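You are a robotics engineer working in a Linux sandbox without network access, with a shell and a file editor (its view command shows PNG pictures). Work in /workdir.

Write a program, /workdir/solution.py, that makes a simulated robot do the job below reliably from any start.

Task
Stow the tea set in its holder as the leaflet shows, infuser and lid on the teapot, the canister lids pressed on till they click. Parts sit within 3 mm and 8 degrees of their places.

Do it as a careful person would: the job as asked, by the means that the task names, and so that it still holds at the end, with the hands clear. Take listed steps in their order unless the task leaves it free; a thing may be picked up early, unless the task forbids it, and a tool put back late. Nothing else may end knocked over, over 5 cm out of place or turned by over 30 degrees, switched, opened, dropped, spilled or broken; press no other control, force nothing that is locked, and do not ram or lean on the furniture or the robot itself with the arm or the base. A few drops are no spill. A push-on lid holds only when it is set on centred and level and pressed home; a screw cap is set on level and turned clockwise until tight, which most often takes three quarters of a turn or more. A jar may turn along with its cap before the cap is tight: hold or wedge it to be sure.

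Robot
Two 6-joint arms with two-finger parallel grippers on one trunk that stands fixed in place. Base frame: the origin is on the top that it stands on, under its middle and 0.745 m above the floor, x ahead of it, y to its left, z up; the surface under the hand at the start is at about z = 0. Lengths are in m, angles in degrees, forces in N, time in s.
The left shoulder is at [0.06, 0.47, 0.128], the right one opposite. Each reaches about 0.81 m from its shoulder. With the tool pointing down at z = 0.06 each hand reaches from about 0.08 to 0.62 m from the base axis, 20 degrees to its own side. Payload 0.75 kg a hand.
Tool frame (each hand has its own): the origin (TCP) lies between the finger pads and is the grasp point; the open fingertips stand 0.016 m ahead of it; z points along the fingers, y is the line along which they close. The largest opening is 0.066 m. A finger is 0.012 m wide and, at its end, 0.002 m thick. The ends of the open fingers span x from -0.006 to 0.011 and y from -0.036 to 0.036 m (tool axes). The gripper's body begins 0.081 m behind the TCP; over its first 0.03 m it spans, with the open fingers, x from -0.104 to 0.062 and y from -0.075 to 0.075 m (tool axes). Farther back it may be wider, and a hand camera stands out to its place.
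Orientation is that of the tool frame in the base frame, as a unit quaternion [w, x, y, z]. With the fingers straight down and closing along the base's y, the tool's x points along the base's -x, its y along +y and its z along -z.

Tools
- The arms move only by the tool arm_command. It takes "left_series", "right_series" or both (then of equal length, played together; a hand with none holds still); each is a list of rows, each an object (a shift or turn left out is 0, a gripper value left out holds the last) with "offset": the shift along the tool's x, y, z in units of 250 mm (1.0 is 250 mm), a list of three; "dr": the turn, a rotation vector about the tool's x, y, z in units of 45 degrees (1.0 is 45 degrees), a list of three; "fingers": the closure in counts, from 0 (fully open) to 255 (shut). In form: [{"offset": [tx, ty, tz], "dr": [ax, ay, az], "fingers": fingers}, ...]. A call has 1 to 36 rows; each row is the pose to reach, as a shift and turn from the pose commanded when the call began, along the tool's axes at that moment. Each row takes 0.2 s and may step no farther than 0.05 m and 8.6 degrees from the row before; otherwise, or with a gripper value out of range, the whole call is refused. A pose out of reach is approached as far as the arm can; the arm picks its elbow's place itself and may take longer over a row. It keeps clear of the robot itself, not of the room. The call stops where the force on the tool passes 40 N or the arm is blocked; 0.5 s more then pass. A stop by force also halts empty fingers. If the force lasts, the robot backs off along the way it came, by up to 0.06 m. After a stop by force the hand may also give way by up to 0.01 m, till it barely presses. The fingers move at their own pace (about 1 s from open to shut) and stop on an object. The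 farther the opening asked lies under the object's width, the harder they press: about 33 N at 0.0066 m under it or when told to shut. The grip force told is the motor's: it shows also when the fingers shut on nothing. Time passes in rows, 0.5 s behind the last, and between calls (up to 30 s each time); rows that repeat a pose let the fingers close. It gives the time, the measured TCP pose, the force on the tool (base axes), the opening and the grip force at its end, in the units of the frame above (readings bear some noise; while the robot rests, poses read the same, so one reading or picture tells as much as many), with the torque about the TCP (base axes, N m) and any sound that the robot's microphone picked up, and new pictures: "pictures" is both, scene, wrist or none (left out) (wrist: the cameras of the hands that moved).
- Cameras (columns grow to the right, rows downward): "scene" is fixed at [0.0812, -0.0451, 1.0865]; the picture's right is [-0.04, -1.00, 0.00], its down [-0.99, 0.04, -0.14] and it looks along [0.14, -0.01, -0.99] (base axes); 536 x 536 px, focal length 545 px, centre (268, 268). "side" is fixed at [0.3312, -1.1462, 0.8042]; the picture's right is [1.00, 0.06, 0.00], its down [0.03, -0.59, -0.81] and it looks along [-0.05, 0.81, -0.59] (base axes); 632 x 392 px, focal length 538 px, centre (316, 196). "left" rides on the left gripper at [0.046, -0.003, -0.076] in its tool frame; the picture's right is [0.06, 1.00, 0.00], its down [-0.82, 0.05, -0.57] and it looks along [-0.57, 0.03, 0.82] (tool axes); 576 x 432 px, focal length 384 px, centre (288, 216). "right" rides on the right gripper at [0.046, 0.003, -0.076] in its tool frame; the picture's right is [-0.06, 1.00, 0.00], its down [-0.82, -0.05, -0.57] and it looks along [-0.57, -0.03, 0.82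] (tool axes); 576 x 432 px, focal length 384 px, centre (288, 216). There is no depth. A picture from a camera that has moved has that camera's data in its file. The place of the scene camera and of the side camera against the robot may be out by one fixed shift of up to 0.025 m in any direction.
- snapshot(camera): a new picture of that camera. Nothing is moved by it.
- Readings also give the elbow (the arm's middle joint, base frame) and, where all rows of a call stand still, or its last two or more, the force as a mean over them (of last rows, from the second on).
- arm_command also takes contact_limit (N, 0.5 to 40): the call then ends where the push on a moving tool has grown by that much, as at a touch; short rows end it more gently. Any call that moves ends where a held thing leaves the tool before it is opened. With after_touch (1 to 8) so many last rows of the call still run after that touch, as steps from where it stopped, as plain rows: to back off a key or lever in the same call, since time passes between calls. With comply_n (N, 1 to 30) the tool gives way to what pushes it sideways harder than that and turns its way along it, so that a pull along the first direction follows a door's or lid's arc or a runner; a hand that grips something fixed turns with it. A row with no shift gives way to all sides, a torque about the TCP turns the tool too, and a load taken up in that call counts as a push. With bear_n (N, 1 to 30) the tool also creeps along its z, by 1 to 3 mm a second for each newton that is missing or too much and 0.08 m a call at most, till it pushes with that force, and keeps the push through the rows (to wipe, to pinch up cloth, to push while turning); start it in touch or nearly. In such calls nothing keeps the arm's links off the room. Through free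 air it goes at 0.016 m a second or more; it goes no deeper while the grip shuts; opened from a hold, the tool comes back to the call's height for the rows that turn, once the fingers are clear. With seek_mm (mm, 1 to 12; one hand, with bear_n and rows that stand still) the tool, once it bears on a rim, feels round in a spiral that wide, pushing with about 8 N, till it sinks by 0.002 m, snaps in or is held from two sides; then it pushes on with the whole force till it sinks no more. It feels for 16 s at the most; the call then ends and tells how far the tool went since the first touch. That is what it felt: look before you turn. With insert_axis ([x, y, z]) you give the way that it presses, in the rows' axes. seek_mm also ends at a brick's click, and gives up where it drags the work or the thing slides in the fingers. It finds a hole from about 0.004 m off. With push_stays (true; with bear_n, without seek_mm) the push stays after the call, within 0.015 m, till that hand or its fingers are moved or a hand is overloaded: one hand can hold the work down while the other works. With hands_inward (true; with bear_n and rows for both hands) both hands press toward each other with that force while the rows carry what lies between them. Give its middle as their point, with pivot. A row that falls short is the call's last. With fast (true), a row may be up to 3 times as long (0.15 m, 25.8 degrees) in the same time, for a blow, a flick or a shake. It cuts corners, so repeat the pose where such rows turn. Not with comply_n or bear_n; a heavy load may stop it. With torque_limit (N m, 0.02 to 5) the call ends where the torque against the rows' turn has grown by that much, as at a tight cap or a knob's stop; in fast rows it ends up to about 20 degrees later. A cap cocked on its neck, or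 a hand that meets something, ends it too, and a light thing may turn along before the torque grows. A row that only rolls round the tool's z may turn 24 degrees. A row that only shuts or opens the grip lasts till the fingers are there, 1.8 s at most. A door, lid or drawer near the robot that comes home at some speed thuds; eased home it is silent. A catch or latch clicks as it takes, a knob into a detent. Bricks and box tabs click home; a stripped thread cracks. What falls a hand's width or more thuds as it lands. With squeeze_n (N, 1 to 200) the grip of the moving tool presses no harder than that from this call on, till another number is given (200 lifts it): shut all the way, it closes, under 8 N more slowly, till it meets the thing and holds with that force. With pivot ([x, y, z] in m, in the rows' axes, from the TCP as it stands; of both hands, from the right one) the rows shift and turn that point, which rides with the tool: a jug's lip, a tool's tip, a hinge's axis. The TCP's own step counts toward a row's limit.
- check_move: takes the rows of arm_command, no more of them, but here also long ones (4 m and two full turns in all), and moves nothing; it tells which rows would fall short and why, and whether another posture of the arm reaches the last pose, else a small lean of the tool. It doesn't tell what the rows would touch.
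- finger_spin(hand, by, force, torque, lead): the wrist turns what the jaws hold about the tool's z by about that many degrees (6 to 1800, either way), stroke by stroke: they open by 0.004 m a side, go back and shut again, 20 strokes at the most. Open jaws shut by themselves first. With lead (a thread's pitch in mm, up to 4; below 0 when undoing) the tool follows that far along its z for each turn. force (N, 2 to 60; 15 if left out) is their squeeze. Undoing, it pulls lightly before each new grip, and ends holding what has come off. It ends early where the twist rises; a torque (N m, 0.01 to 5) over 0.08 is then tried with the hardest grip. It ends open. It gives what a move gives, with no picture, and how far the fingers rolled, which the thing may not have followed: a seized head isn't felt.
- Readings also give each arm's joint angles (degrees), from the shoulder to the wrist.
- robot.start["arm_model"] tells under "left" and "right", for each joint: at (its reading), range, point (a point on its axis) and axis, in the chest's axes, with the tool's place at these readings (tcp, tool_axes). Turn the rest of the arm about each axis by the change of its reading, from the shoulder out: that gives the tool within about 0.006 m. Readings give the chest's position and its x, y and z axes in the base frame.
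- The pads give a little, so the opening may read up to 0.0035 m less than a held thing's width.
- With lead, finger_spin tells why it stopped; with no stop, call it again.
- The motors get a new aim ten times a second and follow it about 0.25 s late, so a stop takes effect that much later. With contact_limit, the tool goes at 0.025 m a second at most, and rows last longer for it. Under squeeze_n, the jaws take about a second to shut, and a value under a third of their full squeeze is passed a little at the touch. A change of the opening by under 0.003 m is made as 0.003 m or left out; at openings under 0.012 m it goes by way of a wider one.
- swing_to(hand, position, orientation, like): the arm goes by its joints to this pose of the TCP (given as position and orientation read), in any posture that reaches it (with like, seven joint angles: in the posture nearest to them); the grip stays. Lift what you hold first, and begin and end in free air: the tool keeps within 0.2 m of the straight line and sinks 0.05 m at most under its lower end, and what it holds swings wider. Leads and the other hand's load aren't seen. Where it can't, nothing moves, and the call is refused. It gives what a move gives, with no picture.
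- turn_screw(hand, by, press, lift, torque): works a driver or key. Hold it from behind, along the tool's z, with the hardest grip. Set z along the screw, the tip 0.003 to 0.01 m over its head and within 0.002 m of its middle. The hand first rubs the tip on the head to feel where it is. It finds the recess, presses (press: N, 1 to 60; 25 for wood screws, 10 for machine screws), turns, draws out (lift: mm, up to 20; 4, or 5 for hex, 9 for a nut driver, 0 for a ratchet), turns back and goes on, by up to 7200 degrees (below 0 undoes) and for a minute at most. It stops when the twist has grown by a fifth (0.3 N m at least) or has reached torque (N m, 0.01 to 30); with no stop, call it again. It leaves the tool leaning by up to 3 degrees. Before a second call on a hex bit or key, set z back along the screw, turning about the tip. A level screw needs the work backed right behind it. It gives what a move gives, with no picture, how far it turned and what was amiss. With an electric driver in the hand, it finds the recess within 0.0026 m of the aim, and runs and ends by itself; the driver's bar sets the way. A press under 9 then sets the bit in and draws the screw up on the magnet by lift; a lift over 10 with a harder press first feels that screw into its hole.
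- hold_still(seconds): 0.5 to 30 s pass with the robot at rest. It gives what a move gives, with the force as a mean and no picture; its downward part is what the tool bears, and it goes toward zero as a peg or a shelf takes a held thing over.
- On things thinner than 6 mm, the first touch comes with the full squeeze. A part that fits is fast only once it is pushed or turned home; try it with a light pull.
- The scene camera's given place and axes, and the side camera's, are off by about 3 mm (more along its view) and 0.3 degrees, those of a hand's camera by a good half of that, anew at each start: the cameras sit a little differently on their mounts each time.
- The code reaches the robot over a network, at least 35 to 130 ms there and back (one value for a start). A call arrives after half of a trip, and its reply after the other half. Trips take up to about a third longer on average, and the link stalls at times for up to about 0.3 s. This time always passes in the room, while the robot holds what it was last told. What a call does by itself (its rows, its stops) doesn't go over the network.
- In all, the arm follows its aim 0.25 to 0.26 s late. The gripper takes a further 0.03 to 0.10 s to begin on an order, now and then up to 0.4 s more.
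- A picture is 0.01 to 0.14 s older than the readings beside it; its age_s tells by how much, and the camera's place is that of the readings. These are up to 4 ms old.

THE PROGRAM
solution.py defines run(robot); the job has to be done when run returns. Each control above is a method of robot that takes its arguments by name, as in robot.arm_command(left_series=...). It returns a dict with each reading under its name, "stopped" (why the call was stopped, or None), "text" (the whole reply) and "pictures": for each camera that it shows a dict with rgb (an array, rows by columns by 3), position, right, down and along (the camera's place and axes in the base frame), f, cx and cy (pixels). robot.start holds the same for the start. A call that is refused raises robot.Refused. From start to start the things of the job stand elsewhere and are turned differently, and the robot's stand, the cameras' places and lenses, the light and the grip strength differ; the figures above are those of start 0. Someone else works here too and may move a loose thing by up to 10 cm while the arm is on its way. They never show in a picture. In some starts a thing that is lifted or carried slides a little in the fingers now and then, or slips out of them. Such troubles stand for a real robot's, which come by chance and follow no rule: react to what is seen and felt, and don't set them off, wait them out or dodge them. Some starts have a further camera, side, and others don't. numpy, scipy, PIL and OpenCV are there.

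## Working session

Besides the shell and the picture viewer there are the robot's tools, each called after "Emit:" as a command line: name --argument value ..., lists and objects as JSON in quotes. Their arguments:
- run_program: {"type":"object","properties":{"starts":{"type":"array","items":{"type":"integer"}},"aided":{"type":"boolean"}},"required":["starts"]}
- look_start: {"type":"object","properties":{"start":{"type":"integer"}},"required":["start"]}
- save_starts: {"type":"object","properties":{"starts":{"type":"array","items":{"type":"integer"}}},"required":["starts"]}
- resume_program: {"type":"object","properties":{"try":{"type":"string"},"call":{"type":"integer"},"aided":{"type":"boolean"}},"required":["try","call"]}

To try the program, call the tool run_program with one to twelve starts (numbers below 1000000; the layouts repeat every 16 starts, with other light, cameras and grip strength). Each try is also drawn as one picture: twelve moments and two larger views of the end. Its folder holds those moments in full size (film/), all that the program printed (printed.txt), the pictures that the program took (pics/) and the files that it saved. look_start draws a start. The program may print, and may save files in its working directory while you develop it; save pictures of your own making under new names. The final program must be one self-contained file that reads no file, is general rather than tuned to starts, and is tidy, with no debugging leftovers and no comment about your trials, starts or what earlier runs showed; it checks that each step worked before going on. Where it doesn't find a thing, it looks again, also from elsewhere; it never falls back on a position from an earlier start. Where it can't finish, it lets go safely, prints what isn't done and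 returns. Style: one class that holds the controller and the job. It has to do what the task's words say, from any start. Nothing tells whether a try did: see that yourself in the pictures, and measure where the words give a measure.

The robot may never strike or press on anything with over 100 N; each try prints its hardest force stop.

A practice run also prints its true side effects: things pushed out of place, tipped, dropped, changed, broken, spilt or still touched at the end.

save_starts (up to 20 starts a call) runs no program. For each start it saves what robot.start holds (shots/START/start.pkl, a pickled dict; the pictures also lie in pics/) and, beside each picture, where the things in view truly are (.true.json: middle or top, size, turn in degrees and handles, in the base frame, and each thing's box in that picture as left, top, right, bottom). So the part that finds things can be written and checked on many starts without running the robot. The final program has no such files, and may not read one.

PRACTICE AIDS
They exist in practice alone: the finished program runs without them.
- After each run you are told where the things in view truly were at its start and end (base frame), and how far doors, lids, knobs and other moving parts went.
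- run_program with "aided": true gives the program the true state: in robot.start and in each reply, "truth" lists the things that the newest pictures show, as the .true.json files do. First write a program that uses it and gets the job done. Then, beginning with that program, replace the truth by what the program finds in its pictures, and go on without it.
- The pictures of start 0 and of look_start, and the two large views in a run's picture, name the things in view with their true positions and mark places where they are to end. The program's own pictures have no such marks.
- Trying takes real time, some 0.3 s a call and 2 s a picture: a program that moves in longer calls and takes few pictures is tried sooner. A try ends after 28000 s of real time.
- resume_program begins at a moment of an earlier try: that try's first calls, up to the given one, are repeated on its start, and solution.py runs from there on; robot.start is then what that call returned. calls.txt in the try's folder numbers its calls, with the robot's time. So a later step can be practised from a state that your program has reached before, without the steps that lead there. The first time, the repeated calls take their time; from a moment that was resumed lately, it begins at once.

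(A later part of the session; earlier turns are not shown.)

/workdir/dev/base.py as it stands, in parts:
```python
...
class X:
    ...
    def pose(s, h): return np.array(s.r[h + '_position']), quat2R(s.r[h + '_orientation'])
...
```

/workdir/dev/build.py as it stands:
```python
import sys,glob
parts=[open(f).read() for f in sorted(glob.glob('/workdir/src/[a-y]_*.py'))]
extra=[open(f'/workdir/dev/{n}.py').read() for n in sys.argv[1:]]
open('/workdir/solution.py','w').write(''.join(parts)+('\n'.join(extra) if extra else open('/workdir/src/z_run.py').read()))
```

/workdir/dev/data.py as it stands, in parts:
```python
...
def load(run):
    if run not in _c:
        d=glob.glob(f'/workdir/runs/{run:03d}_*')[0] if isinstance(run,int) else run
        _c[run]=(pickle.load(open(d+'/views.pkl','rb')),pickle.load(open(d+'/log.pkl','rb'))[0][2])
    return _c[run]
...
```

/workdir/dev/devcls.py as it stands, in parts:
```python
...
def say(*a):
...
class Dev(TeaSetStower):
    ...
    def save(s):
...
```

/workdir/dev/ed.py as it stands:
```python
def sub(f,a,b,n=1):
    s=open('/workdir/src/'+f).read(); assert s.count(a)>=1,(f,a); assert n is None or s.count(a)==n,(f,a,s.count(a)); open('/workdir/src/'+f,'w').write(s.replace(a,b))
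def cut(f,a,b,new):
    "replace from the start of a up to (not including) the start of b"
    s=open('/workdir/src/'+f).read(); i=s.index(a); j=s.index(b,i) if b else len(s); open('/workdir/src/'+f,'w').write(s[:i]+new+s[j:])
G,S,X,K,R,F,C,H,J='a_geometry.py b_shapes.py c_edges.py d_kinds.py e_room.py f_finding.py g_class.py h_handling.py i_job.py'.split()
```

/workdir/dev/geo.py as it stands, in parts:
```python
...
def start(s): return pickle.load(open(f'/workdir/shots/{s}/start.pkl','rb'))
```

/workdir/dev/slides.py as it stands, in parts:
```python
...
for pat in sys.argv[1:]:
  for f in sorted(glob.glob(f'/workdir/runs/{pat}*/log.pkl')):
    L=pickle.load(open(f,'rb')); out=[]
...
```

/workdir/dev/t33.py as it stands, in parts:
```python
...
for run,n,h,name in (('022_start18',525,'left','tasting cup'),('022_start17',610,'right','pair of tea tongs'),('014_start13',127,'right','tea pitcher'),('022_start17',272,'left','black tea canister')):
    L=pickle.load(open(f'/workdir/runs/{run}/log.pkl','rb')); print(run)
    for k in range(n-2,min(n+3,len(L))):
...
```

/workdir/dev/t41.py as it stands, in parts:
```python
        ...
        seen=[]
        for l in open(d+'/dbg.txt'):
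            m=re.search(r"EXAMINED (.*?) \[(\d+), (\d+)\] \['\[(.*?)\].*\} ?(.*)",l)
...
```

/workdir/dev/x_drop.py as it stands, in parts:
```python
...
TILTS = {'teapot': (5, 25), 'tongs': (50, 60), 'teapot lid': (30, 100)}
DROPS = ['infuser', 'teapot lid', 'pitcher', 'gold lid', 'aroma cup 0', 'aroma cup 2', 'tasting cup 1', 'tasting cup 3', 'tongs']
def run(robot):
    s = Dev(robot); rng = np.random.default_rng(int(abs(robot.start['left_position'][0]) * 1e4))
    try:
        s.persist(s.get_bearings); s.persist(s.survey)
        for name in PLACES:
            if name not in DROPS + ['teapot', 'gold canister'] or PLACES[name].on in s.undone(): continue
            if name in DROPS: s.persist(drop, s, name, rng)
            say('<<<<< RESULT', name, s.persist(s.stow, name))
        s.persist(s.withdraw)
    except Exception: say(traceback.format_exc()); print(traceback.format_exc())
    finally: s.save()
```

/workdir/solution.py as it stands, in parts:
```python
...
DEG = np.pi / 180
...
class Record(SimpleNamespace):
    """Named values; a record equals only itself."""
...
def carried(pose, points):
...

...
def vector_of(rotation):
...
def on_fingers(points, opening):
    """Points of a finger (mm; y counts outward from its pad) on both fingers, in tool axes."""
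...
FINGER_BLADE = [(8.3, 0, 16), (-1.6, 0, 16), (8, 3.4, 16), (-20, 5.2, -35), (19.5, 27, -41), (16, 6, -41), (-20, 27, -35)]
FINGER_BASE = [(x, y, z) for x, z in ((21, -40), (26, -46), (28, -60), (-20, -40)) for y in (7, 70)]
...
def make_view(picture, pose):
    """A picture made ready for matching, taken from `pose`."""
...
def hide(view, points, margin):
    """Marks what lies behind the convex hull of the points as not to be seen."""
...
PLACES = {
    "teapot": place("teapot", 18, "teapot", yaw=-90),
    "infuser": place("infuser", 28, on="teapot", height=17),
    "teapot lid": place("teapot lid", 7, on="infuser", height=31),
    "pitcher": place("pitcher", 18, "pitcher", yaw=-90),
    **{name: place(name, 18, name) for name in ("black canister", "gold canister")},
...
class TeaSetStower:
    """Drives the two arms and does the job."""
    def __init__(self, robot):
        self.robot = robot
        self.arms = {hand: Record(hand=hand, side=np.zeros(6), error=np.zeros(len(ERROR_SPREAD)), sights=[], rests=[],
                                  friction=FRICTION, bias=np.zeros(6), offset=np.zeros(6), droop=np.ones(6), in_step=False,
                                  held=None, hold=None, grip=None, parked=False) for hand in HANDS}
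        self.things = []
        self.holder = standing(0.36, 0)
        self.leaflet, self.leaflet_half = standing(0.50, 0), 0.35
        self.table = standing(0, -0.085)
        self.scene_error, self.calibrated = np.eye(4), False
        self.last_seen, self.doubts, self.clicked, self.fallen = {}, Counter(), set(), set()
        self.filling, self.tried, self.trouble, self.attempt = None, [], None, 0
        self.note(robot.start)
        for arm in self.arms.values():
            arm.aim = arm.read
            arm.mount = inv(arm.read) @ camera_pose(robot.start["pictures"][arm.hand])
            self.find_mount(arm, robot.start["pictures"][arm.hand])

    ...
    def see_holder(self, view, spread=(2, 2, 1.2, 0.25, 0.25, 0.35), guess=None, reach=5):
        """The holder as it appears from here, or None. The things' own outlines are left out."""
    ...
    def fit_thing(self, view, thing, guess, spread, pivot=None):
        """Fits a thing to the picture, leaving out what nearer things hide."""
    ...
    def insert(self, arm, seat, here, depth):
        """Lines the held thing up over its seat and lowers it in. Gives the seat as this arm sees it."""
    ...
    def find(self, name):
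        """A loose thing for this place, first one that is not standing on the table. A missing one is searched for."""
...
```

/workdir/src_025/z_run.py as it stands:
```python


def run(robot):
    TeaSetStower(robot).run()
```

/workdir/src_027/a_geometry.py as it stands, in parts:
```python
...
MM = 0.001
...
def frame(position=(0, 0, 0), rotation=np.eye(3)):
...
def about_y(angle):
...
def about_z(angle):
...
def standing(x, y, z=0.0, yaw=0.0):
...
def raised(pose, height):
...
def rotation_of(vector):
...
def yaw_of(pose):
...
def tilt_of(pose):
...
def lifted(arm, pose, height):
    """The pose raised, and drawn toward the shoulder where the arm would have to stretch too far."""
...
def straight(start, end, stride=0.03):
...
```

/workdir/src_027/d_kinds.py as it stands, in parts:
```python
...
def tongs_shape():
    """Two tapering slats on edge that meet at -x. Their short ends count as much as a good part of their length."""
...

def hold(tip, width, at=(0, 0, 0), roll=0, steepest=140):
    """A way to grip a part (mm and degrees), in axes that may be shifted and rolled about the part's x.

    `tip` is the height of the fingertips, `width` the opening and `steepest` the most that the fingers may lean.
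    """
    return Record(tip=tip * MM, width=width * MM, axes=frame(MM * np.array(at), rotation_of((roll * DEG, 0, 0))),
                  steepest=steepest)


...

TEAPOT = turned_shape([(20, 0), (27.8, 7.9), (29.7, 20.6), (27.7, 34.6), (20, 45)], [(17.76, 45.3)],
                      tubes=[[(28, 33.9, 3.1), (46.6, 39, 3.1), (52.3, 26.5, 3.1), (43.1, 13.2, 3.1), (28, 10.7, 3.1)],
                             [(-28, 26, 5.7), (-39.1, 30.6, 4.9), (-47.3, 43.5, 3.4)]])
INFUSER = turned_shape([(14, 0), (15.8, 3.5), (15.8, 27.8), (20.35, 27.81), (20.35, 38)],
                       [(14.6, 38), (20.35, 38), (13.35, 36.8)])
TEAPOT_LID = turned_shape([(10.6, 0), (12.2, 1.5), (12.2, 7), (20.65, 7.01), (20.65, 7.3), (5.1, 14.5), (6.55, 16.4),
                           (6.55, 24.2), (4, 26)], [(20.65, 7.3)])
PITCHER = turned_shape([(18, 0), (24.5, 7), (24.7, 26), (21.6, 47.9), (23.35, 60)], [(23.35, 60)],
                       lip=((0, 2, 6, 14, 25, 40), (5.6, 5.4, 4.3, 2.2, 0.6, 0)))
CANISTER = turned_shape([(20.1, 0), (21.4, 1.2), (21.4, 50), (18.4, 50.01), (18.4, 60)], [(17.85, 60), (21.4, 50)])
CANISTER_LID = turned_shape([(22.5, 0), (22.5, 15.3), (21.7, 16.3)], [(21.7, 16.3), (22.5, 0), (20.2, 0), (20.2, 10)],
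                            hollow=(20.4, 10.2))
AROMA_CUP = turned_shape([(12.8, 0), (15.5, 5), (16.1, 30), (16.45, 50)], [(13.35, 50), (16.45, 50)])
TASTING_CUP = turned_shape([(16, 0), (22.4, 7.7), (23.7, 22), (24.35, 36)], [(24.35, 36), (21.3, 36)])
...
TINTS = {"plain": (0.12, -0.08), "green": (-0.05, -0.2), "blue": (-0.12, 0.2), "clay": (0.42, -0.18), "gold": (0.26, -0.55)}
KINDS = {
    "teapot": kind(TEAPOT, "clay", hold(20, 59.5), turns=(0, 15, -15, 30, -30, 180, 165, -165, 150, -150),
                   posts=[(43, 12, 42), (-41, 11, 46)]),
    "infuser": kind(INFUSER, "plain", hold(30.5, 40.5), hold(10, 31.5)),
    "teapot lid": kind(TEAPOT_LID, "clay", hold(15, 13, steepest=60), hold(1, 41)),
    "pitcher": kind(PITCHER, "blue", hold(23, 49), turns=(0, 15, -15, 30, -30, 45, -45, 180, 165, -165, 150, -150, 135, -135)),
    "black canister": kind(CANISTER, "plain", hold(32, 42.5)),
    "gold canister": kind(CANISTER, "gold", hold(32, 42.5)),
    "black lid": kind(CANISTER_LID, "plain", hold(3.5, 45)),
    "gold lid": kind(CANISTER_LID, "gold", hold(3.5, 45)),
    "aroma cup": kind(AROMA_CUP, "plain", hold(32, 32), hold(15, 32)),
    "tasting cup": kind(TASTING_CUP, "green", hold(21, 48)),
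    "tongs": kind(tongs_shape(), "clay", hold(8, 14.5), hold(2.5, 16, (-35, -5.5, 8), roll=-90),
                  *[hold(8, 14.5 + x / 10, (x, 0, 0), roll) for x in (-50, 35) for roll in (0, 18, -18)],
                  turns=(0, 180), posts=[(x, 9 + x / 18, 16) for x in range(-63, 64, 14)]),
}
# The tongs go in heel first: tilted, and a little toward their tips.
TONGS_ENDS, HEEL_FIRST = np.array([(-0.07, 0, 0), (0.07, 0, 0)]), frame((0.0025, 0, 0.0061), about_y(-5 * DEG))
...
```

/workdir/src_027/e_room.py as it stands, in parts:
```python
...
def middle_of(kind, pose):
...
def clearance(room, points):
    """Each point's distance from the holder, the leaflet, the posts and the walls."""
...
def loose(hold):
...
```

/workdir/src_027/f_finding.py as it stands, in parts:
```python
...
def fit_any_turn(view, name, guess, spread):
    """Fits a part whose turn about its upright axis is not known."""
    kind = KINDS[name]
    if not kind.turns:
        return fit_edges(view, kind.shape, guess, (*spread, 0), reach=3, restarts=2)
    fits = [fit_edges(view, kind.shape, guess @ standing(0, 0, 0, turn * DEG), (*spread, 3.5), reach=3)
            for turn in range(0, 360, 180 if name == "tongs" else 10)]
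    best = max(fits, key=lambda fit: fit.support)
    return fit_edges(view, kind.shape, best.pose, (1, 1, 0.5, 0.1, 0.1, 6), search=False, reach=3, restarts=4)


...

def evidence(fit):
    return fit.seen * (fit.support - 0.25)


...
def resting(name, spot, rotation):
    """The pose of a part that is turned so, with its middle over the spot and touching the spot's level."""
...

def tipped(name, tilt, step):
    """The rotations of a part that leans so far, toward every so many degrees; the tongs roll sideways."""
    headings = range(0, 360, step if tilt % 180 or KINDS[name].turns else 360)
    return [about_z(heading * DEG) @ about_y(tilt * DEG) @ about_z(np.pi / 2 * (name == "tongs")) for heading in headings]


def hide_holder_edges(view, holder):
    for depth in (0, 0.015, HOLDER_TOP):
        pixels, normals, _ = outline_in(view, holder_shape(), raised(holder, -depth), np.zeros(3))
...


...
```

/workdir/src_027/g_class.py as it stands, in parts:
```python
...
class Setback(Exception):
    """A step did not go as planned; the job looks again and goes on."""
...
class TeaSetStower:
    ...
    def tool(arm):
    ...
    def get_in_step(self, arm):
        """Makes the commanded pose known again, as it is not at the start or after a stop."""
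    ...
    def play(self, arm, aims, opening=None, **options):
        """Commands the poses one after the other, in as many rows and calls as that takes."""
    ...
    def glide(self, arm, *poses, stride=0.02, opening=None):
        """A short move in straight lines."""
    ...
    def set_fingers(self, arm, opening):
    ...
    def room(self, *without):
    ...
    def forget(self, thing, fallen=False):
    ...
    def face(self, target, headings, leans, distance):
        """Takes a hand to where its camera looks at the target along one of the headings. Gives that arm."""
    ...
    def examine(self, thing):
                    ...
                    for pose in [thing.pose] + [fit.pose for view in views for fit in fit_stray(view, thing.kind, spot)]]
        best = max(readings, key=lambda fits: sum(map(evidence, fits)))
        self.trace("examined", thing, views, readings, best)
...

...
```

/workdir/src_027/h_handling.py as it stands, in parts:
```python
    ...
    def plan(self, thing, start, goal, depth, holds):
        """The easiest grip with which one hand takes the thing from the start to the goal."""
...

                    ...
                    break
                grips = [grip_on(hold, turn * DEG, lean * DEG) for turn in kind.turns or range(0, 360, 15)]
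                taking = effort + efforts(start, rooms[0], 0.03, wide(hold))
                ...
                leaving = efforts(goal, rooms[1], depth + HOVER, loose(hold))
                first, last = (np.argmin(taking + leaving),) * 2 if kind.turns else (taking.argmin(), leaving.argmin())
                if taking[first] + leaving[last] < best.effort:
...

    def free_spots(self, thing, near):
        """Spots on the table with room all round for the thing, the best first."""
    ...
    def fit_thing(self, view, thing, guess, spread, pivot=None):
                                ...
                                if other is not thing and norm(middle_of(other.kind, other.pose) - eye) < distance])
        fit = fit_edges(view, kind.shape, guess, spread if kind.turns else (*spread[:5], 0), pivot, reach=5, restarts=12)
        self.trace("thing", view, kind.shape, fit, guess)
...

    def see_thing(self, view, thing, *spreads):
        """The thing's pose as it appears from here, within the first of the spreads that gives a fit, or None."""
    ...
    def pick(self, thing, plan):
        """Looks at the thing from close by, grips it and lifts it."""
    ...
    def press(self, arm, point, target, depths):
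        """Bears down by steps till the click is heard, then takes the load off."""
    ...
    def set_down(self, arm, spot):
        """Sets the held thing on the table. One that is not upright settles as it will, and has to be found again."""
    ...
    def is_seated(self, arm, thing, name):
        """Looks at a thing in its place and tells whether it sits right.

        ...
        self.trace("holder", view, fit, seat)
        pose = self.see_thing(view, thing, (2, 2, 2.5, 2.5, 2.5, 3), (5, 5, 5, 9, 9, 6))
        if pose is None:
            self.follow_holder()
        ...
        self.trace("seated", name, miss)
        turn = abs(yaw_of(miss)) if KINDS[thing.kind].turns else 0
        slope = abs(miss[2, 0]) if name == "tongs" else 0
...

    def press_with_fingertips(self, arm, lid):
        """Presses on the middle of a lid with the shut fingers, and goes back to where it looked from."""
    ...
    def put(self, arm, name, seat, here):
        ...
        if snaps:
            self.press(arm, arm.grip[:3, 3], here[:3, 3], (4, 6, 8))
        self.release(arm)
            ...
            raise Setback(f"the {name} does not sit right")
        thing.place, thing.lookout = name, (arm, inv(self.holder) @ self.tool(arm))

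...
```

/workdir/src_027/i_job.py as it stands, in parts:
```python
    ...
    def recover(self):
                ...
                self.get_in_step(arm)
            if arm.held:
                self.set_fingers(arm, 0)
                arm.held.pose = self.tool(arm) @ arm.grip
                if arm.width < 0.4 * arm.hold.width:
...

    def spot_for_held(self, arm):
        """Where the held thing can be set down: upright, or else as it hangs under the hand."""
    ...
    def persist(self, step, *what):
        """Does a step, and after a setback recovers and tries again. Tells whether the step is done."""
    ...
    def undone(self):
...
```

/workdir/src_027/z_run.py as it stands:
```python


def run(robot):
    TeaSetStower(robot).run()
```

View /workdir/v/a.png

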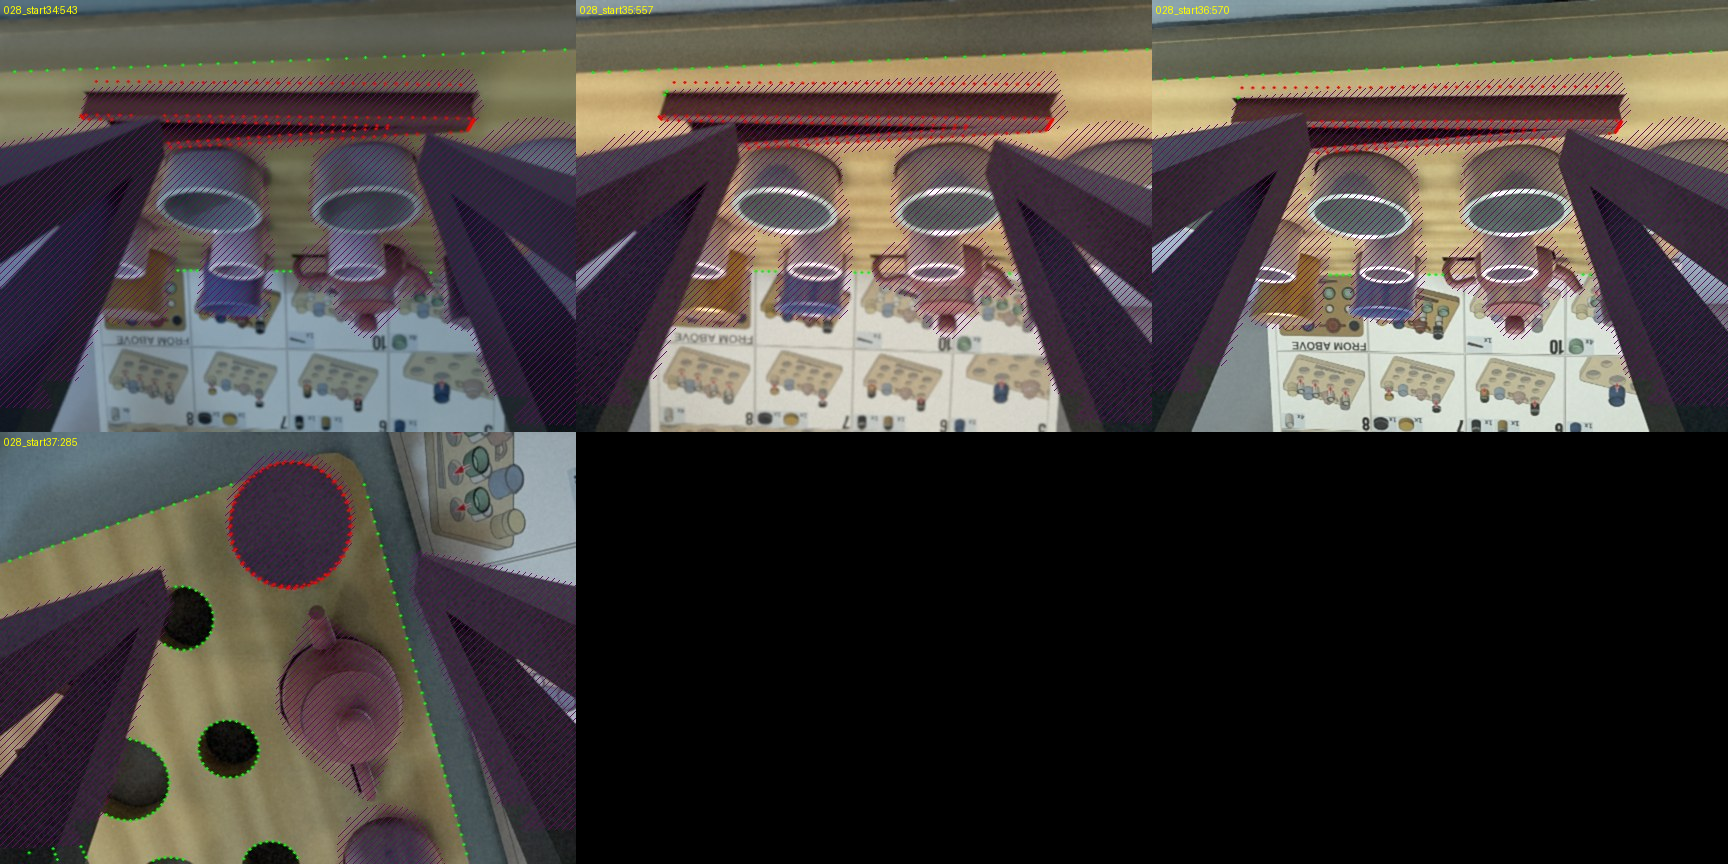

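```bash
cd /workdir; cat dev/t41.py; python dev/build.py; cat > dev/t42.py <<'E'
import sys,re,glob,pickle,json
sys.path.insert(0,'/workdir')
from solution import *
np.set_printoptions(linewidth=200,suppress=True,precision=1)
def d6(T): return np.r_[T[:3,3]*1e3,vector_of(T[:3,:3])/DEG]
for pat in sys.argv[1:]:
  for d in sorted(glob.glob(f'/workdir/runs/{pat}*')):
    try: L=[l for l in open(d+'/dbg.txt') if 'SEATED tongs' in l]
    except: continue
    if not L: continue
    V=pickle.load(open(d+'/views.pkl','rb')); st=pickle.load(open(d+'/log.pkl','rb'))[0][2]
    for l in L:
        n=int(l.split()[0]); v=V[n]; pic=dict(st['pictures'][v['hand']],rgb=v['rgb'])
        view=make_view(pic,v['pose']); view.tool=v['tool']
        for part in (FINGER_BLADE,FINGER_BASE):
            for p in on_fingers(part,v['width']): hide(view,carried(view.tool,p),4)
        s=TeaSetStower.__new__(TeaSetStower); s.holder=v['holder']; s.things=[Record(kind=k,pose=p,place=pl) for k,p,pl in v['things']]
        t=[x for x in s.things if x.kind=='tongs'][0]; seat=s.holder@PLACES['tongs'].pose
        h=s.see_holder(view); here=h.pose@inv(s.holder)@seat if h else seat
        f=s.fit_thing(view,t,here,(2,1,2.5,1,2.5,0.3))
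        print(d[-11:],n,'h',h and '%.2f/%d'%(h.support,h.seen),'%.2f'%f.support,d6(inv(here)@f.pose),l[l.find('TRUE'):].strip())
E
OMP_NUM_THREADS=1 python dev/t42.py 02
```

```text
"offline examine on the pairs of close views that runs took"
from data import *
import sys,re,time
from multiprocessing import Pool
from PIL import Image
def stower(D):
    s=TeaSetStower.__new__(TeaSetStower); s.leaflet=D['leaflet']; s.holder=D['holder']; s.table=standing(0,s.holder[1,3]); s.leaflet_half=0.21; s.arms={}
    s.things=[Record(kind=a,pose=b,place=c,doubtful=False,evidence=0) for a,b,c in D['things']]; return s
def job(a):
    d,k,ns,true=a; raw=[view(d,n) for n in ns]; s=stower(raw[0].d)
    aim=lambda t: norm(project(raw[0],middle_of(k,t.pose))-(288,110))
    t=min(s.loose_things(k),key=aim); t.doubtful=True; it=iter(raw); out={}
    s.face=lambda *a: Record(); s.look=lambda arm: next(it); s.tool=lambda arm: np.eye(4)
    s.trace=lambda what,*a: out.update({what:a}); t0=time.time(); s.examine(t); _,vs,rs,best=out['examined']
    alt={}
    for r in rs: key=int(round(tilt_of(r[0].pose)/DEG/30)*30); alt[key]=max(alt.get(key,0),round(sum(map(evidence,r))))
    txt='%s %s %s %s'%(d[-2:],k,ns[0],'YES' if t in s.things else 'no ')+' %s '%(middle_of(k,best[0].pose)*1e3).round()+' '.join('t%.0f %.2f/%.0f'%(tilt_of(f.pose)/DEG,f.support,evidence(f)) for f in best)+' %s %s %.0fs'%(alt,true,time.time()-t0)
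    ims=[cv2.resize(crop(v,frame(middle_of(k,f.pose)),draw(v,KINDS[k].shape,f.pose,scale=1),1,90,0),(150,150)).copy() for v,f in zip(vs,best)]
    cv2.putText(ims[0],f'{d[-2:]}:{ns[0]}',(2,12),0,0.4,(255,255,0)); return txt,np.hstack(ims)
if __name__=='__main__':
    A=[]
    for d in sorted(glob.glob('/workdir/runs/'+sys.argv[1]+'*')):
        seen=[]
        for l in open(d+'/dbg.txt'):
            m=re.search(r"EXAMINED (.*?) \[(\d+), (\d+)\] \['\[(.*?)\].*\} ?(.*)",l)
            if m:
                p=np.array(m[4].split(),float)
                if sum(norm(p-q)<15 for q in seen)<2 and (len(sys.argv)<3 or any(a in m[1] for a in sys.argv[2:])): A.append((d,m[1],[int(m[2]),int(m[3])],m[5]))
                seen.append(p)
    cv2.setNumThreads(1); R=Pool(2).map(job,A,1); tiles=[r[1] for r in R]; print('\n'.join(r[0] for r in R))
    while len(tiles)%6: tiles.append(0*tiles[0])
    Image.fromarray(np.vstack([np.hstack(tiles[i:i+6]) for i in range(0,len(tiles),6)])).save('/workdir/v/a.png')
/020_start2 664 h 0.86/44 0.95 [-0.7  1.1  1.3 -0.2 -0.5 -0. ] 
/020_start3 505 h 0.91/50 0.90 [ 0.3  0.3  0.3 -0.1 -0.1  0.3] 
/020_start4 956 h 0.82/47 0.86 [-0.7  0.6  0.6 -0.1 -0.9  0. ] 
/020_start5 476 h 0.91/49 0.95 [ 0.1  0.6  0.2 -0.1 -1.3 -0.2] 
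021_start10 483 h 0.84/85 0.92 [-1.1  0.4  0.6 -0.1  0.3  0.1] 
021_start11 576 h 0.77/56 0.78 [ 1.6  0.6 -0.9 -0.1  0.2  0. ] 
021_start14 424 h 0.90/46 0.80 [-0.  -0.2  0.6 -0.  -1.1  0.2] 
/021_start6 463 h 0.91/45 0.88 [ 0.2  0.4  2.  -0.1 -1.6 -0.1] 
/021_start7 491 h 0.84/57 0.81 [ 2.   0.3  0.9 -0.1 -0.8  0. ] 
/021_start8 499 h 0.91/46 0.83 [ 1.7  0.2 -0.6  0.   0.1 -0. ] 
/021_start9 451 h 0.92/45 0.95 [ 0.1 -0.4  5.4  0.   1.3 -0.3] 
/021_start9 473 h 0.90/44 0.75 [ 0.1  0.5 -0.1 -0.2  0.3  0.3] 
022_start15 508 h 0.83/57 0.77 [ 1.2 -0.7  1.   0.4  2.   0.6] 
022_start15 605 h 0.88/45 0.79 [-0.4  0.1 -1.1  0.1  0.1  0. ] 
022_start15 609 h 0.89/45 0.75 [-0.2  0.1 -1.3 -0.1 -0.   0.1] 
022_start15 659 h 0.90/44 0.77 [-0.4  0.1 -1.2 -0.  -0.1  0.1] 
022_start16 529 h 0.91/45 0.87 [-3.3 -0.7 -1.6  0.  -2.9  0.2] 
022_start16 535 h 0.91/45 0.88 [-3.1 -0.7 -1.8  0.  -3.   0.2] 
022_start16 584 h 0.92/47 0.83 [ 0.6  0.8 -1.1 -0.2  2.9 -0.1] 
022_start16 590 h 0.91/45 0.83 [ 0.2  0.8  0.3 -0.2  2.4 -0. ] 
022_start18 1748 h 0.88/45 0.83 [-0.7 -0.4  0.8  0.  -1.3  0.2] 
022_start18 1762 h 0.87/46 0.83 [-0.4 -0.4  1.2  0.  -1.4  0.2] 
022_start18 2095 h 0.88/45 0.85 [-0.5 -0.4  1.1  0.1 -1.3  0.2] 
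022_start18 2394 h 0.88/44 0.85 [-0.8 -0.5  0.6  0.1 -1.2  0.2] 
022_start19 558 h 0.93/35 0.83 [ 0.1  0.1 -0.3 -0.   0.1 -0.2] 
022_start26 472 h 0.89/56 0.95 [ 0.4 -0.2  0.2  0.  -0.5  0.4] 
022_start26 486 h 0.82/57 0.91 [ 0.5 -0.2  0.2  0.  -0.5  0.3] 
022_start27 529 h 0.89/57 0.85 [ 0.9  0.5 -0.1 -0.1  0.6  0.2] 
022_start27 539 h 0.79/56 0.84 [ 0.5  0.8  0.6 -0.2 -1.   0.3] 
022_start28 534 h 0.92/45 0.96 [-1.2 -0.8  0.8  0.2  0.4  0. ] 
022_start28 536 h 0.91/46 0.96 [-1.1 -0.8  0.8  0.2  0.3  0. ] 
024_start16 262 h 0.97/139 0.79 [ 1.5  0.9 -0.2  0.7  0.  -0. ] TRUE [ 1. -1.  0.] yaw 0 tilt 0
024_start16 264 h 0.97/141 0.76 [ 1.5  1.  -0.3  0.6  0.1 -0. ] TRUE [ 1. -1.  0.] yaw 0 tilt 0
024_start16 318 h 0.97/136 0.77 [ 1.1  0.9 -0.1  0.5 -0.1  0. ] TRUE [ 1. -1.  0.] yaw 0 tilt 0
024_start16 320 h 0.97/138 0.77 [ 0.9  1.  -0.2  0.4 -0.1  0. ] TRUE [ 1. -1.  0.] yaw 0 tilt 0
024_start16 371 h 0.97/141 0.77 [ 0.8  0.5  0.3  0.5  0.  -0. ] TRUE [1. 0. 0.] yaw 0 tilt 0
024_start16 373 h 0.97/141 0.78 [0.6 0.8 0.1 0.5 0.  0. ] TRUE [1. 0. 0.] yaw 0 tilt 0
024_start19 248 h 0.89/134 0.76 [ 1.1  0.7 -0.4  0.5  0.   0. ] TRUE [ 0.67 -1.35  0.  ] yaw 0 tilt 0
024_start19 250 h 0.89/134 0.76 [ 1.   0.7 -0.3  0.5  0.   0. ] TRUE [ 0.67 -1.35  0.  ] yaw 0 tilt 0
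024_start19 302 h 0.88/133 0.76 [ 1.3  0.9 -0.3  0.3 -0.3  0. ] TRUE [ 0.6  -2.35  0.  ] yaw 0 tilt 0
024_start19 304 h 0.88/134 0.77 [ 1.3  0.9 -0.2  0.6 -0.3  0. ] TRUE [ 0.6  -2.35  0.  ] yaw 0 tilt 0
024_start19 353 h 0.88/137 0.76 [-0.1  0.5 -0.4  0.6 -0.6  0. ] TRUE [ 0.74 -0.36  0.  ] yaw 1 tilt 0
024_start19 355 h 0.89/132 0.77 [-0.3  0.5 -0.4  0.5 -0.6  0. ] TRUE [ 0.74 -0.36  0.  ] yaw 1 tilt 0
024_start19 403 h 0.89/135 0.76 [-0.4  0.8 -0.1  0.6  0.3  0. ] TRUE [ 0.74 -0.36  0.  ] yaw 0 tilt 0
024_start19 405 h 0.89/133 0.76 [-0.4  0.7 -0.1  0.6  0.3  0. ] TRUE [ 0.74 -0.36  0.  ] yaw 0 tilt 0
024_start19 454 h 0.88/133 0.76 [ 0.6  1.  -0.3  0.5  0.1  0. ] TRUE [ 0.67 -1.35  0.  ] yaw 0 tilt 0
024_start19 456 h 0.88/130 0.75 [ 0.6  0.9 -0.3  0.5  0.1  0. ] TRUE [ 0.67 -1.35  0.  ] yaw 0 tilt 0
024_start20 273 h 0.81/137 0.76 [ 1.5  1.1 -0.2  0.5  0.1  0. ] TRUE [ 1. -2.  0.] yaw 0 tilt 0
024_start20 275 h 0.81/139 0.76 [ 1.5  1.  -0.1  0.6  0.   0. ] TRUE [ 1. -2.  0.] yaw 0 tilt 0
024_start20 329 h 0.82/140 0.76 [ 1.8  1.1 -0.1  0.6  0.1  0. ] TRUE [ 1. -3.  0.] yaw 0 tilt 0
024_start20 331 h 0.83/138 0.76 [ 1.6  1.  -0.1  0.6  0.  -0. ] TRUE [ 1. -3.  0.] yaw 0 tilt 0
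024_start20 383 h 0.84/139 0.76 [ 0.9  1.  -0.1  0.5 -0.   0. ] TRUE [ 1. -2.  0.] yaw 0 tilt 0
024_start20 385 h 0.84/141 0.76 [ 1.1  1.1 -0.2  0.6 -0.   0. ] TRUE [ 1. -2.  0.] yaw 0 tilt 0
024_start20 435 h 0.84/140 0.76 [ 1.7  0.8 -0.1  0.6  0.2 -0. ] TRUE [ 1. -3.  0.] yaw 0 tilt 0
024_start20 437 h 0.83/142 0.77 [ 1.7  0.8 -0.2  0.7  0.2 -0. ] TRUE [ 1. -3.  0.] yaw 0 tilt 0
024_start20 487 h 0.83/140 0.76 [ 1.4  1.  -0.   0.6  0.1  0. ] TRUE [ 1. -2.  0.] yaw 0 tilt 0
024_start20 489 h 0.81/139 0.76 [ 1.3  1.1 -0.1  0.6  0.1  0. ] TRUE [ 1. -2.  0.] yaw 0 tilt 0
026_start29 967 h 0.93/129 0.77 [-0.   0.6  0.2  0.5  0.   0. ] TRUE [ 0.66 -0.31  0.  ] yaw 0 tilt 0
026_start30 874 h None 0.36 [-0.4  0.7  3.8 -0.7  2.1 -0. ] TRUE [-16.34  -6.66   6.  ] yaw -12 tilt 90
027_start29 691 h 0.87/71 0.76 [-0.9  0.7  0.1  0.5  0.1  0. ] TRUE [0.58 0.69 0.  ] yaw 0 tilt 0
027_start30 646 h 0.93/99 0.75 [ 0.9 -0.1  0.7  0.6  0.1 -0. ] TRUE [0.65 1.1  0.  ] yaw -1 tilt 0
028_start32 559 h 0.80/41 0.76 [-0.2  0.6 -0.3  0.7  0.3  0. ] TRUE [0. 0. 0.] yaw 0 tilt 0
028_start32 567 h 0.79/39 0.76 [ 0.3  0.5 -0.1  0.7  0.3  0. ] TRUE [0. 0. 0.] yaw 0 tilt 0
028_start33 524 h 0.96/39 0.70 [ 1.4  0.5 -0.4  0.6 -0.6  0. ] TRUE [-0.13 -0.03  0.  ] yaw 0 tilt 0
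028_start33 526 h 0.96/39 0.73 [ 1.5  0.5 -0.4  0.4 -0.5  0. ] TRUE [-0.13 -0.03  0.  ] yaw 0 tilt 0
028_start34 543 h 0.70/39 0.63 [ 1.2  0.9  0.   0.3  0.1 -0. ] TRUE [ 0.98 -0.34  0.  ] yaw 0 tilt 0
028_start34 574 h 0.87/41 0.74 [-1.4 -0.3 -0.4  0.2 -0.1  0.1] TRUE [-0.99  1.69  0.  ] yaw 0 tilt 0
028_start34 590 h 0.87/40 0.72 [-1.3 -0.1 -0.6  0.3 -0.1  0. ] TRUE [-0.99  1.69  0.  ] yaw 0 tilt 0
028_start35 557 h 0.84/41 0.72 [ 2.4 -0.1  0.6  0.4 -0.  -0. ] TRUE [ 1.6  -2.42  0.  ] yaw 0 tilt 0
028_start35 589 h 0.83/41 0.72 [-1.7  0.  -0.2  0.3 -0.2  0. ] TRUE [0.81 0.64 0.  ] yaw 1 tilt 0
028_start35 617 h 0.84/40 0.71 [-2.2  0.1 -0.1  0.4 -0.2  0. ] TRUE [0.81 0.64 0.  ] yaw 1 tilt 0
028_start36 570 h 0.89/41 0.75 [ 1.8  0.1  0.6  0.6 -0.  -0. ] TRUE [ 1. -2.  0.] yaw 0 tilt 0
028_start36 599 h 0.95/38 0.75 [-1.6 -0.1 -0.7  0.3  0.   0. ] TRUE [-1.  0.  0.] yaw 1 tilt 0
028_start36 611 h 0.97/38 0.75 [-1.8 -0.1 -0.8  0.2  0.   0. ] TRUE [-1.  0.  0.] yaw 1 tilt 0
028_start37 577 h 0.91/38 0.77 [-2.3  0.2 -0.5  0.3  0.   0. ] TRUE [-1.02  0.31  0.  ] yaw 0 tilt 0
028_start37 591 h 0.91/41 0.76 [-2.2  0.  -0.5  0.3 -0.   0. ] TRUE [-1.02  0.31  0.  ] yaw 0 tilt 0
028_start38 559 h 0.89/38 0.74 [-0.3 -0.1 -0.6  0.2  0.1  0. ] TRUE [-0.62  0.91  0.  ] yaw 0 tilt 0
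028_start38 577 h 0.86/39 0.72 [-0.5 -0.1 -0.5  0.3  0.1  0. ] TRUE [-0.62  0.91  0.  ] yaw 0 tilt 0
028_start39 641 h 0.92/40 0.74 [ 0.5 -0.1  0.6  0.6 -0.  -0. ] TRUE [0.99 1.32 0.  ] yaw 0 tilt 0
028_start39 657 h 0.92/39 0.75 [ 0.2 -0.1  0.6  0.5  0.   0. ] TRUE [0.99 1.32 0.  ] yaw 0 tilt 0
```

```bash
cd /workdir/dev; cat > e1.py <<'E'
from ed import *
# A: tongs check
sub(H,'''        pose = self.see_thing(view, thing, (2, 2, 2.5, 2.5, 2.5, 3), (5, 5, 5, 9, 9, 6))
''','''        spread = (2, 2, 2.5, 2.5, 2.5, 3)
        if name == "tongs":
            # From the front a slope looks like a turn, for which their trench has no room.
            thing.pose, spread = fit.pose @ inv(self.holder) @ seat if fit else seat, (2, 1, 2.5, 1, 2.5, 0.3)
        pose = self.see_thing(view, thing, spread, (5, 5, 5, 9, 9, 6))
''')
# B: press
sub(H,"self.press(arm, arm.grip[:3, 3], here[:3, 3], (4, 6, 8))","self.press(arm, arm.grip[:3, 3], here[:3, 3], (4, 6, 8, 10, 12))")
# C: ranking
sub(C,"best = max(readings, key=lambda fits: sum(map(evidence, fits)))","best = max(readings, key=lambda fits: sum(evidence(fit, chance=0.45) for fit in fits))")
sub(F,'''def evidence(fit):
    return fit.seen * (fit.support - 0.25)''','''def evidence(fit, chance=0.25):
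    """How many more of a fit's points lie on edges than would by chance."""
    return fit.seen * (fit.support - chance)''')
# D: end holds
cut(K,"def hold(","TEAPOT = ",'''def hold(tip, width, at=(0, 0, 0), roll=0, turns=None, steepest=140):
    """A way to grip a part (mm and degrees), in axes that may be shifted and rolled about the part's x.

    `tip` is the height of the fingertips, `width` the opening and `steepest` the most that the fingers may lean.
    Unless any will do, `turns` are the headings from which the fingers may come.
    """
    return Record(tip=tip * MM, width=width * MM, axes=frame(MM * np.array(at), rotation_of((roll * DEG, 0, 0))),
                  turns=turns, steepest=steepest)


def by_its_ends(shape):
    """The hold on base and rim, for a part that lies close alongside something."""
    height, foot = shape.height / MM, norm(shape.body[0]) / MM
    return hold(foot - 11, height, (0, 0, height / 2), roll=-90, turns=(0, 180))


def kind(shape, colour, *holds, posts=()):
    """How a kind of part looks and is gripped. It goes to its place by the first hold; the others serve after a fall.

    `posts` are the x, radius and top of what juts out (mm).
    """
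    return Record(shape=shape, colour=colour, holds=holds, round=not holds[0].turns,
                  posts=MM * np.array(posts, float).reshape(-1, 3))


def either_way(*turns):
    return (0, 180) + tuple(end + side * turn for turn in turns for end in (0, 180) for side in (1, -1))


''')
cut(K,"KINDS = {","# The tongs go in",'''KINDS = {
    "teapot": kind(TEAPOT, "clay", hold(20, 59.5, turns=either_way(15, 30)), posts=[(43, 12, 42), (-41, 11, 46)]),
    "infuser": kind(INFUSER, "plain", hold(30.5, 40.5), hold(10, 31.5), by_its_ends(INFUSER)),
    "teapot lid": kind(TEAPOT_LID, "clay", hold(15, 13, steepest=60), hold(1, 41)),
    "pitcher": kind(PITCHER, "blue", hold(23, 49, turns=either_way(15, 30, 45)), by_its_ends(PITCHER)),
    "black canister": kind(CANISTER, "plain", hold(32, 42.5)),
    "gold canister": kind(CANISTER, "gold", hold(32, 42.5)),
    "black lid": kind(CANISTER_LID, "plain", hold(3.5, 45)),
    "gold lid": kind(CANISTER_LID, "gold", hold(3.5, 45)),
    "aroma cup": kind(AROMA_CUP, "plain", hold(32, 32), hold(15, 32), by_its_ends(AROMA_CUP)),
    "tasting cup": kind(TASTING_CUP, "green", hold(21, 48), by_its_ends(TASTING_CUP)),
    "tongs": kind(tongs_shape(), "clay", hold(8, 14.5, turns=either_way()),
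                  hold(2.5, 16, (-35, -5.5, 8), -90, either_way()),
                  *[hold(8, 14.5 + x / 10, (x, 0, 0), roll, either_way()) for x in (-50, 35) for roll in (0, 18, -18)],
                  posts=[(x, 9 + x / 18, 16) for x in range(-63, 64, 14)]),
}
''')
sub(K,"    return hold(foot - 11, height, (0, 0, height / 2), roll=-90, turns=(0, 180))","    return hold(foot - 11, height, (0, 0, height / 2), -90, either_way())")
sub(F,"    if not kind.turns:\n","    if kind.round:\n")
cut(F,"def tipped(","def hide_holder_edges",'''def tipped(name, tilt, step):
    """The rotations of a part that is rolled so far about its x, for every so many degrees of heading."""
    headings = range(0, 360, 360 if KINDS[name].round and not tilt % 180 else step)
    return [about_z(heading * DEG) @ about_y(tilt * DEG) @ about_z(np.pi / 2) for heading in headings]


''')
sub(H,"for turn in kind.turns or range(0, 360, 15)]","for turn in hold.turns or range(0, 360, 15)]")
sub(H,"* 2 if kind.turns else","* 2 if hold.turns else")
sub(H,"spread if kind.turns else (*spread[:5], 0)","(*spread[:5], 0) if kind.round else spread")
sub(H,"turn = abs(yaw_of(miss)) if KINDS[thing.kind].turns else 0","turn = 0 if KINDS[thing.kind].round else abs(yaw_of(miss))")
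# E: let go
sub(J,'''            if arm.held:
                self.set_down(arm, self.spot_for_held(arm))
''','''            if arm.held and self.attempt < 7:
                self.set_down(arm, self.spot_for_held(arm))
            elif arm.held:
                self.let_go(arm)

    def let_go(self, arm):
        """The last resort with a thing that cannot be set down properly: lowers it till it touches and opens the fingers."""
        with suppress(Setback):
            self.play(arm, straight(arm.aim, raised(arm.aim, -arm.aim[2, 3])), contact_limit=10)
        arm.held.pose = self.tool(arm) @ arm.grip
        self.forget(arm.held, fallen=True)
        arm.held = None
        self.get_in_step(arm)
        self.set_fingers(arm, loose(arm.hold))
        self.glide(arm, lifted(arm, self.tool(arm), 0.07))
''')
E
python e1.py; cd ..; grep -n "\.turns" src/*.py dev/devcls.py dev/x_*.py | cut -c1-170; python dev/build.py; OMP_NUM_THREADS=1 python dev/t41.py 027 | cut -c1-200
```

```text
src/d_kinds.py:50:    return Record(shape=shape, colour=colour, holds=holds, round=not holds[0].turns,
src/h_handling.py:42:                grips = [grip_on(hold, turn * DEG, lean * DEG) for turn in hold.turns or range(0, 360, 15)]
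src/h_handling.py:47:                first, last = (np.argmin(taking + leaving),) * 2 if hold.turns else (taking.argmin(), leaving.argmin())
src/h_handling.py:183:                self.drive(arm, [arm.joints + 0.7 * self.turns_for(arm, [3, 4, 5][:1 + len(points)], points, targets, gauges)])
src/h_handling.py:232:        turns = self.turns_for(arm, [3, 4, 5], carried(arm.grip, TONGS_ENDS), ends, here[:3, :2])
dev/x_show.py:51:                thing.pose = standing(*t['centre'][:2], 0, t['yaw'] * DEG if KINDS[kind].turns else 0)
29 infuser 107 YES [170. 216.  18.] t177 0.77/22 t178 0.69/17 {0: 22, 120: 20, 60: 30, 90: 27, 180: 39, 30: 30} TRUE [171. 216.  19.] t180 7s
29 infuser 131 YES [ 99. 150.  16.] t80 0.77/44 t80 0.70/31 {90: 75, 60: 42, 30: 42} TRUE [ 99. 152.  18.] t81 7s
29 teapot lid 192 YES [230. 241.  13.] t0 0.83/34 t0 0.80/33 {0: 66, 30: 16, 120: 10, 90: 17, 180: 27} TRUE [231. 243.  13.] t0 6s
29 pitcher 239 YES [355. 220.  26.] t87 0.71/33 t90 0.74/39 {90: 72, 60: 33, 0: 9, 120: 22, 180: 20} TRUE [359. 222.  24.] t91 12s
29 gold lid 324 YES [ 247. -252.    8.] t179 0.67/61 t179 0.71/64 {0: 84, 90: 24, 60: 24, 120: 16, 180: 125}  7s
29 gold lid 348 YES [114.  14.  23.] t91 0.73/67 t90 0.66/42 {90: 109, 60: 28, 30: 24, 180: 22, 0: 31}  6s
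29 gold lid 373 YES [115.  15.   9.] t1 0.87/51 t1 0.81/46 {0: 97, 90: 24, 120: 12, 60: 20, 180: 90, 30: 17}  6s
29 aroma cup 423 YES [320. 300.  15.] t88 0.87/66 t87 0.87/65 {90: 131, 0: 0, 60: 16, 120: 10} TRUE [321. 301.  16.] t88 6s
29 aroma cup 486 YES [ 360. -308.   15.] t88 0.78/58 t88 0.79/56 {90: 114, 120: 5, 60: 10, 150: 8} TRUE [ 361. -307.   16.] t88 6s
29 tasting cup 551 YES [308. 317.  17.] t0 0.84/80 t0 0.80/74 {0: 154, 60: 33, 120: 31, 30: 37, 180: 69, 90: 35} TRUE [309. 319.  18.] t0 6s
29 tasting cup 593 YES [363. 259.  18.] t0 0.85/82 t0 0.81/76 {0: 158, 90: 27, 30: 25, 60: 31, 180: 69} TRUE [365. 260.  18.] t0 6s
29 tongs 638 YES [399. 310.   7.] t89 0.93/109 t89 0.97/51 {0: 80, 90: 160} TRUE [403. 312.   8.] t90 7s
29 tongs 662 YES [ 82. 155.   8.] t1 0.85/71 t1 0.98/118 {0: 189, 90: 112} TRUE [ 83. 153.   8.] t0 7s
30 infuser 107 YES [308.  83.  42.] t108 0.84/29 t108 0.76/47 {120: 76, 90: 33, 60: 31, 30: 31} TRUE [312.  81.  41.] t108 13s
30 infuser 132 YES [ 84. 118.  18.] t81 0.80/67 t81 0.76/62 {90: 128, 60: 32, 30: 30} TRUE [ 87. 115.  18.] t81 7s
30 teapot lid 198 YES [304.  38.  43.] t1 0.84/25 t3 0.81/24 {0: 49, 60: 18, 90: 28, 180: 45, 150: 20, 120: 24, 30: 26} TRUE [308.  36.  43.] t0 11s
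30 pitcher 245 YES [ 403. -251.   24.] t91 0.65/45 t93 0.59/30 {90: 75, 0: 8, 180: 15, 60: 14, 150: 9} TRUE [ 406. -254.   24.] t91 13s
30 gold lid 339 YES [ 426. -306.    8.] t0 0.69/36 t0 0.80/46 {0: 82, 30: 8, 60: 15, 90: 18, 180: 86, 120: 0}  7s
30 aroma cup 387 YES [359. 419.  15.] t89 0.88/39 t88 0.84/35 {90: 74, 60: 24, 120: 19, 150: 13} TRUE [364. 417.  16.] t88 6s
30 aroma cup 455 YES [348. 294.  15.] t87 0.86/54 t87 0.87/34 {90: 89, 120: 13, 30: 6, 60: 17, 180: 20} TRUE [353. 293.  16.] t88 7s
30 aroma cup 460 YES [349. 295.  15.] t87 0.81/51 t88 0.82/51 {90: 102, 120: 11, 60: 11, 150: 15} TRUE [353. 293.  16.] t88 6s
30 tasting cup 524 YES [338. 145.  48.] t0 0.87/60 t0 0.90/59 {0: 120, 90: 19, 180: 47} TRUE [342. 142.  48.] t0 14s
30 tasting cup 569 YES [406. 336.  18.] t0 0.84/81 t0 0.76/70 {0: 151, 90: 33, 60: 27, 120: 27, 180: 69} TRUE [411. 334.  18.] t0 7s
30 tongs 618 YES [253. 138.  39.] t1 0.94/45 t2 0.97/68 {0: 112, 90: 46} TRUE [256. 138.  38.] t0 7s
```

```bash
cd /workdir/dev; cat > e2.py <<'E'
from ed import *
cut(H,"        if name == \"tongs\":\n            arm = self.face(","        thing.place, thing.lookout =",'''        if snaps and name not in self.clicked:
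            self.press_with_fingertips(arm, here)
        if name == "tongs":
            arm = self.face(middle_of(name, seat), yaw_of(self.holder) + DEG * np.array([0, 8, -8]), (30, 25, 35), 0.15)
        if not self.is_seated(arm, thing, name) or snaps and name not in self.clicked:
            raise Setback(f"the {name} does not sit right")
''')
E
python e2.py; cat > x_cramp.py <<'E'

class Dev2(Dev):
    def press(s, arm, point, target, depths):
        super().press(arm, point, target, () if arm.held else depths)
def lay(s, name, rng):
    k = PLACES[name].kind; t = s.find(name); s.tried = []
    spots = list(itertools.islice(s.free_spots(t, np.array([0.2, np.sign(t.pose[1, 3]) * 0.2, 0])), 4))
    for _ in range(30):
        R = tipped(k, 80, 30); R = R[rng.integers(len(R))]
        p = s.plan(t, t.pose, resting(k, spots[rng.integers(len(spots))], R), 0, KINDS[k].holds[:1])
        if p.effort < 40: break
    else: return say('NO DROP', k)
    s.pick(t, p); s.set_down(p.arm, p.goal)
def cramp(s, name, rng):
    k = PLACES[name].kind; t = s.find(name); s.tried = []; r = KINDS[k].shape.radius
    if tilt_of(t.pose) < 50 * DEG: return say('NO DROP upright', k)
    for _ in range(60):
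        side = rng.integers(3); u = rng.uniform(-1, 1)
        at, hd = [((-0.118 - r - 0.004, u * 0.12, 0), 90), ((u * 0.07 - 0.02, 0.165 + r + 0.004, 0), 0), ((u * 0.07 - 0.02, -0.165 - r - 0.004, 0), 0)][side]
        R = s.holder[:3, :3] @ about_z((hd + 180 * rng.integers(2)) * DEG) @ about_y(tilt_of(t.pose)) @ about_z(np.pi / 2)
        goal = resting(k, carried(s.holder, at), R)
        rm = s.room(t); rm.holder = standing(5, 5)
        if clearance(rm, carried(goal, KINDS[k].shape.hull)).min() < 0.02: continue
        p = s.plan(t, t.pose, goal, 0, KINDS[k].holds[-1:])
        if p.effort < 30: break
    else: return say('NO DROP cramp', k)
    s.pick(t, p); s.set_down(p.arm, p.goal); say('>>>>> DROP cramped', k, side)
DROPS = ['infuser', 'pitcher', 'aroma cup 0', 'tasting cup 1']
def run(robot):
    s = Dev2(robot); rng = np.random.default_rng(int(abs(robot.start['left_position'][0]) * 1e4))
    try:
        s.persist(s.get_bearings); s.persist(s.survey)
        for name in PLACES:
            if name not in DROPS + ['teapot', 'gold canister', 'gold lid', 'black canister', 'black lid'] or PLACES[name].on in s.undone(): continue
            if name in DROPS: s.persist(lay, s, name, rng); s.persist(cramp, s, name, rng)
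            say('<<<<< RESULT', name, s.persist(s.stow, name))
        s.persist(s.withdraw)
    except Exception: say(traceback.format_exc()); print(traceback.format_exc())
    finally: s.save()
E
cd ..; python dev/build.py devcls x_cramp
```

```text
(no output)
```

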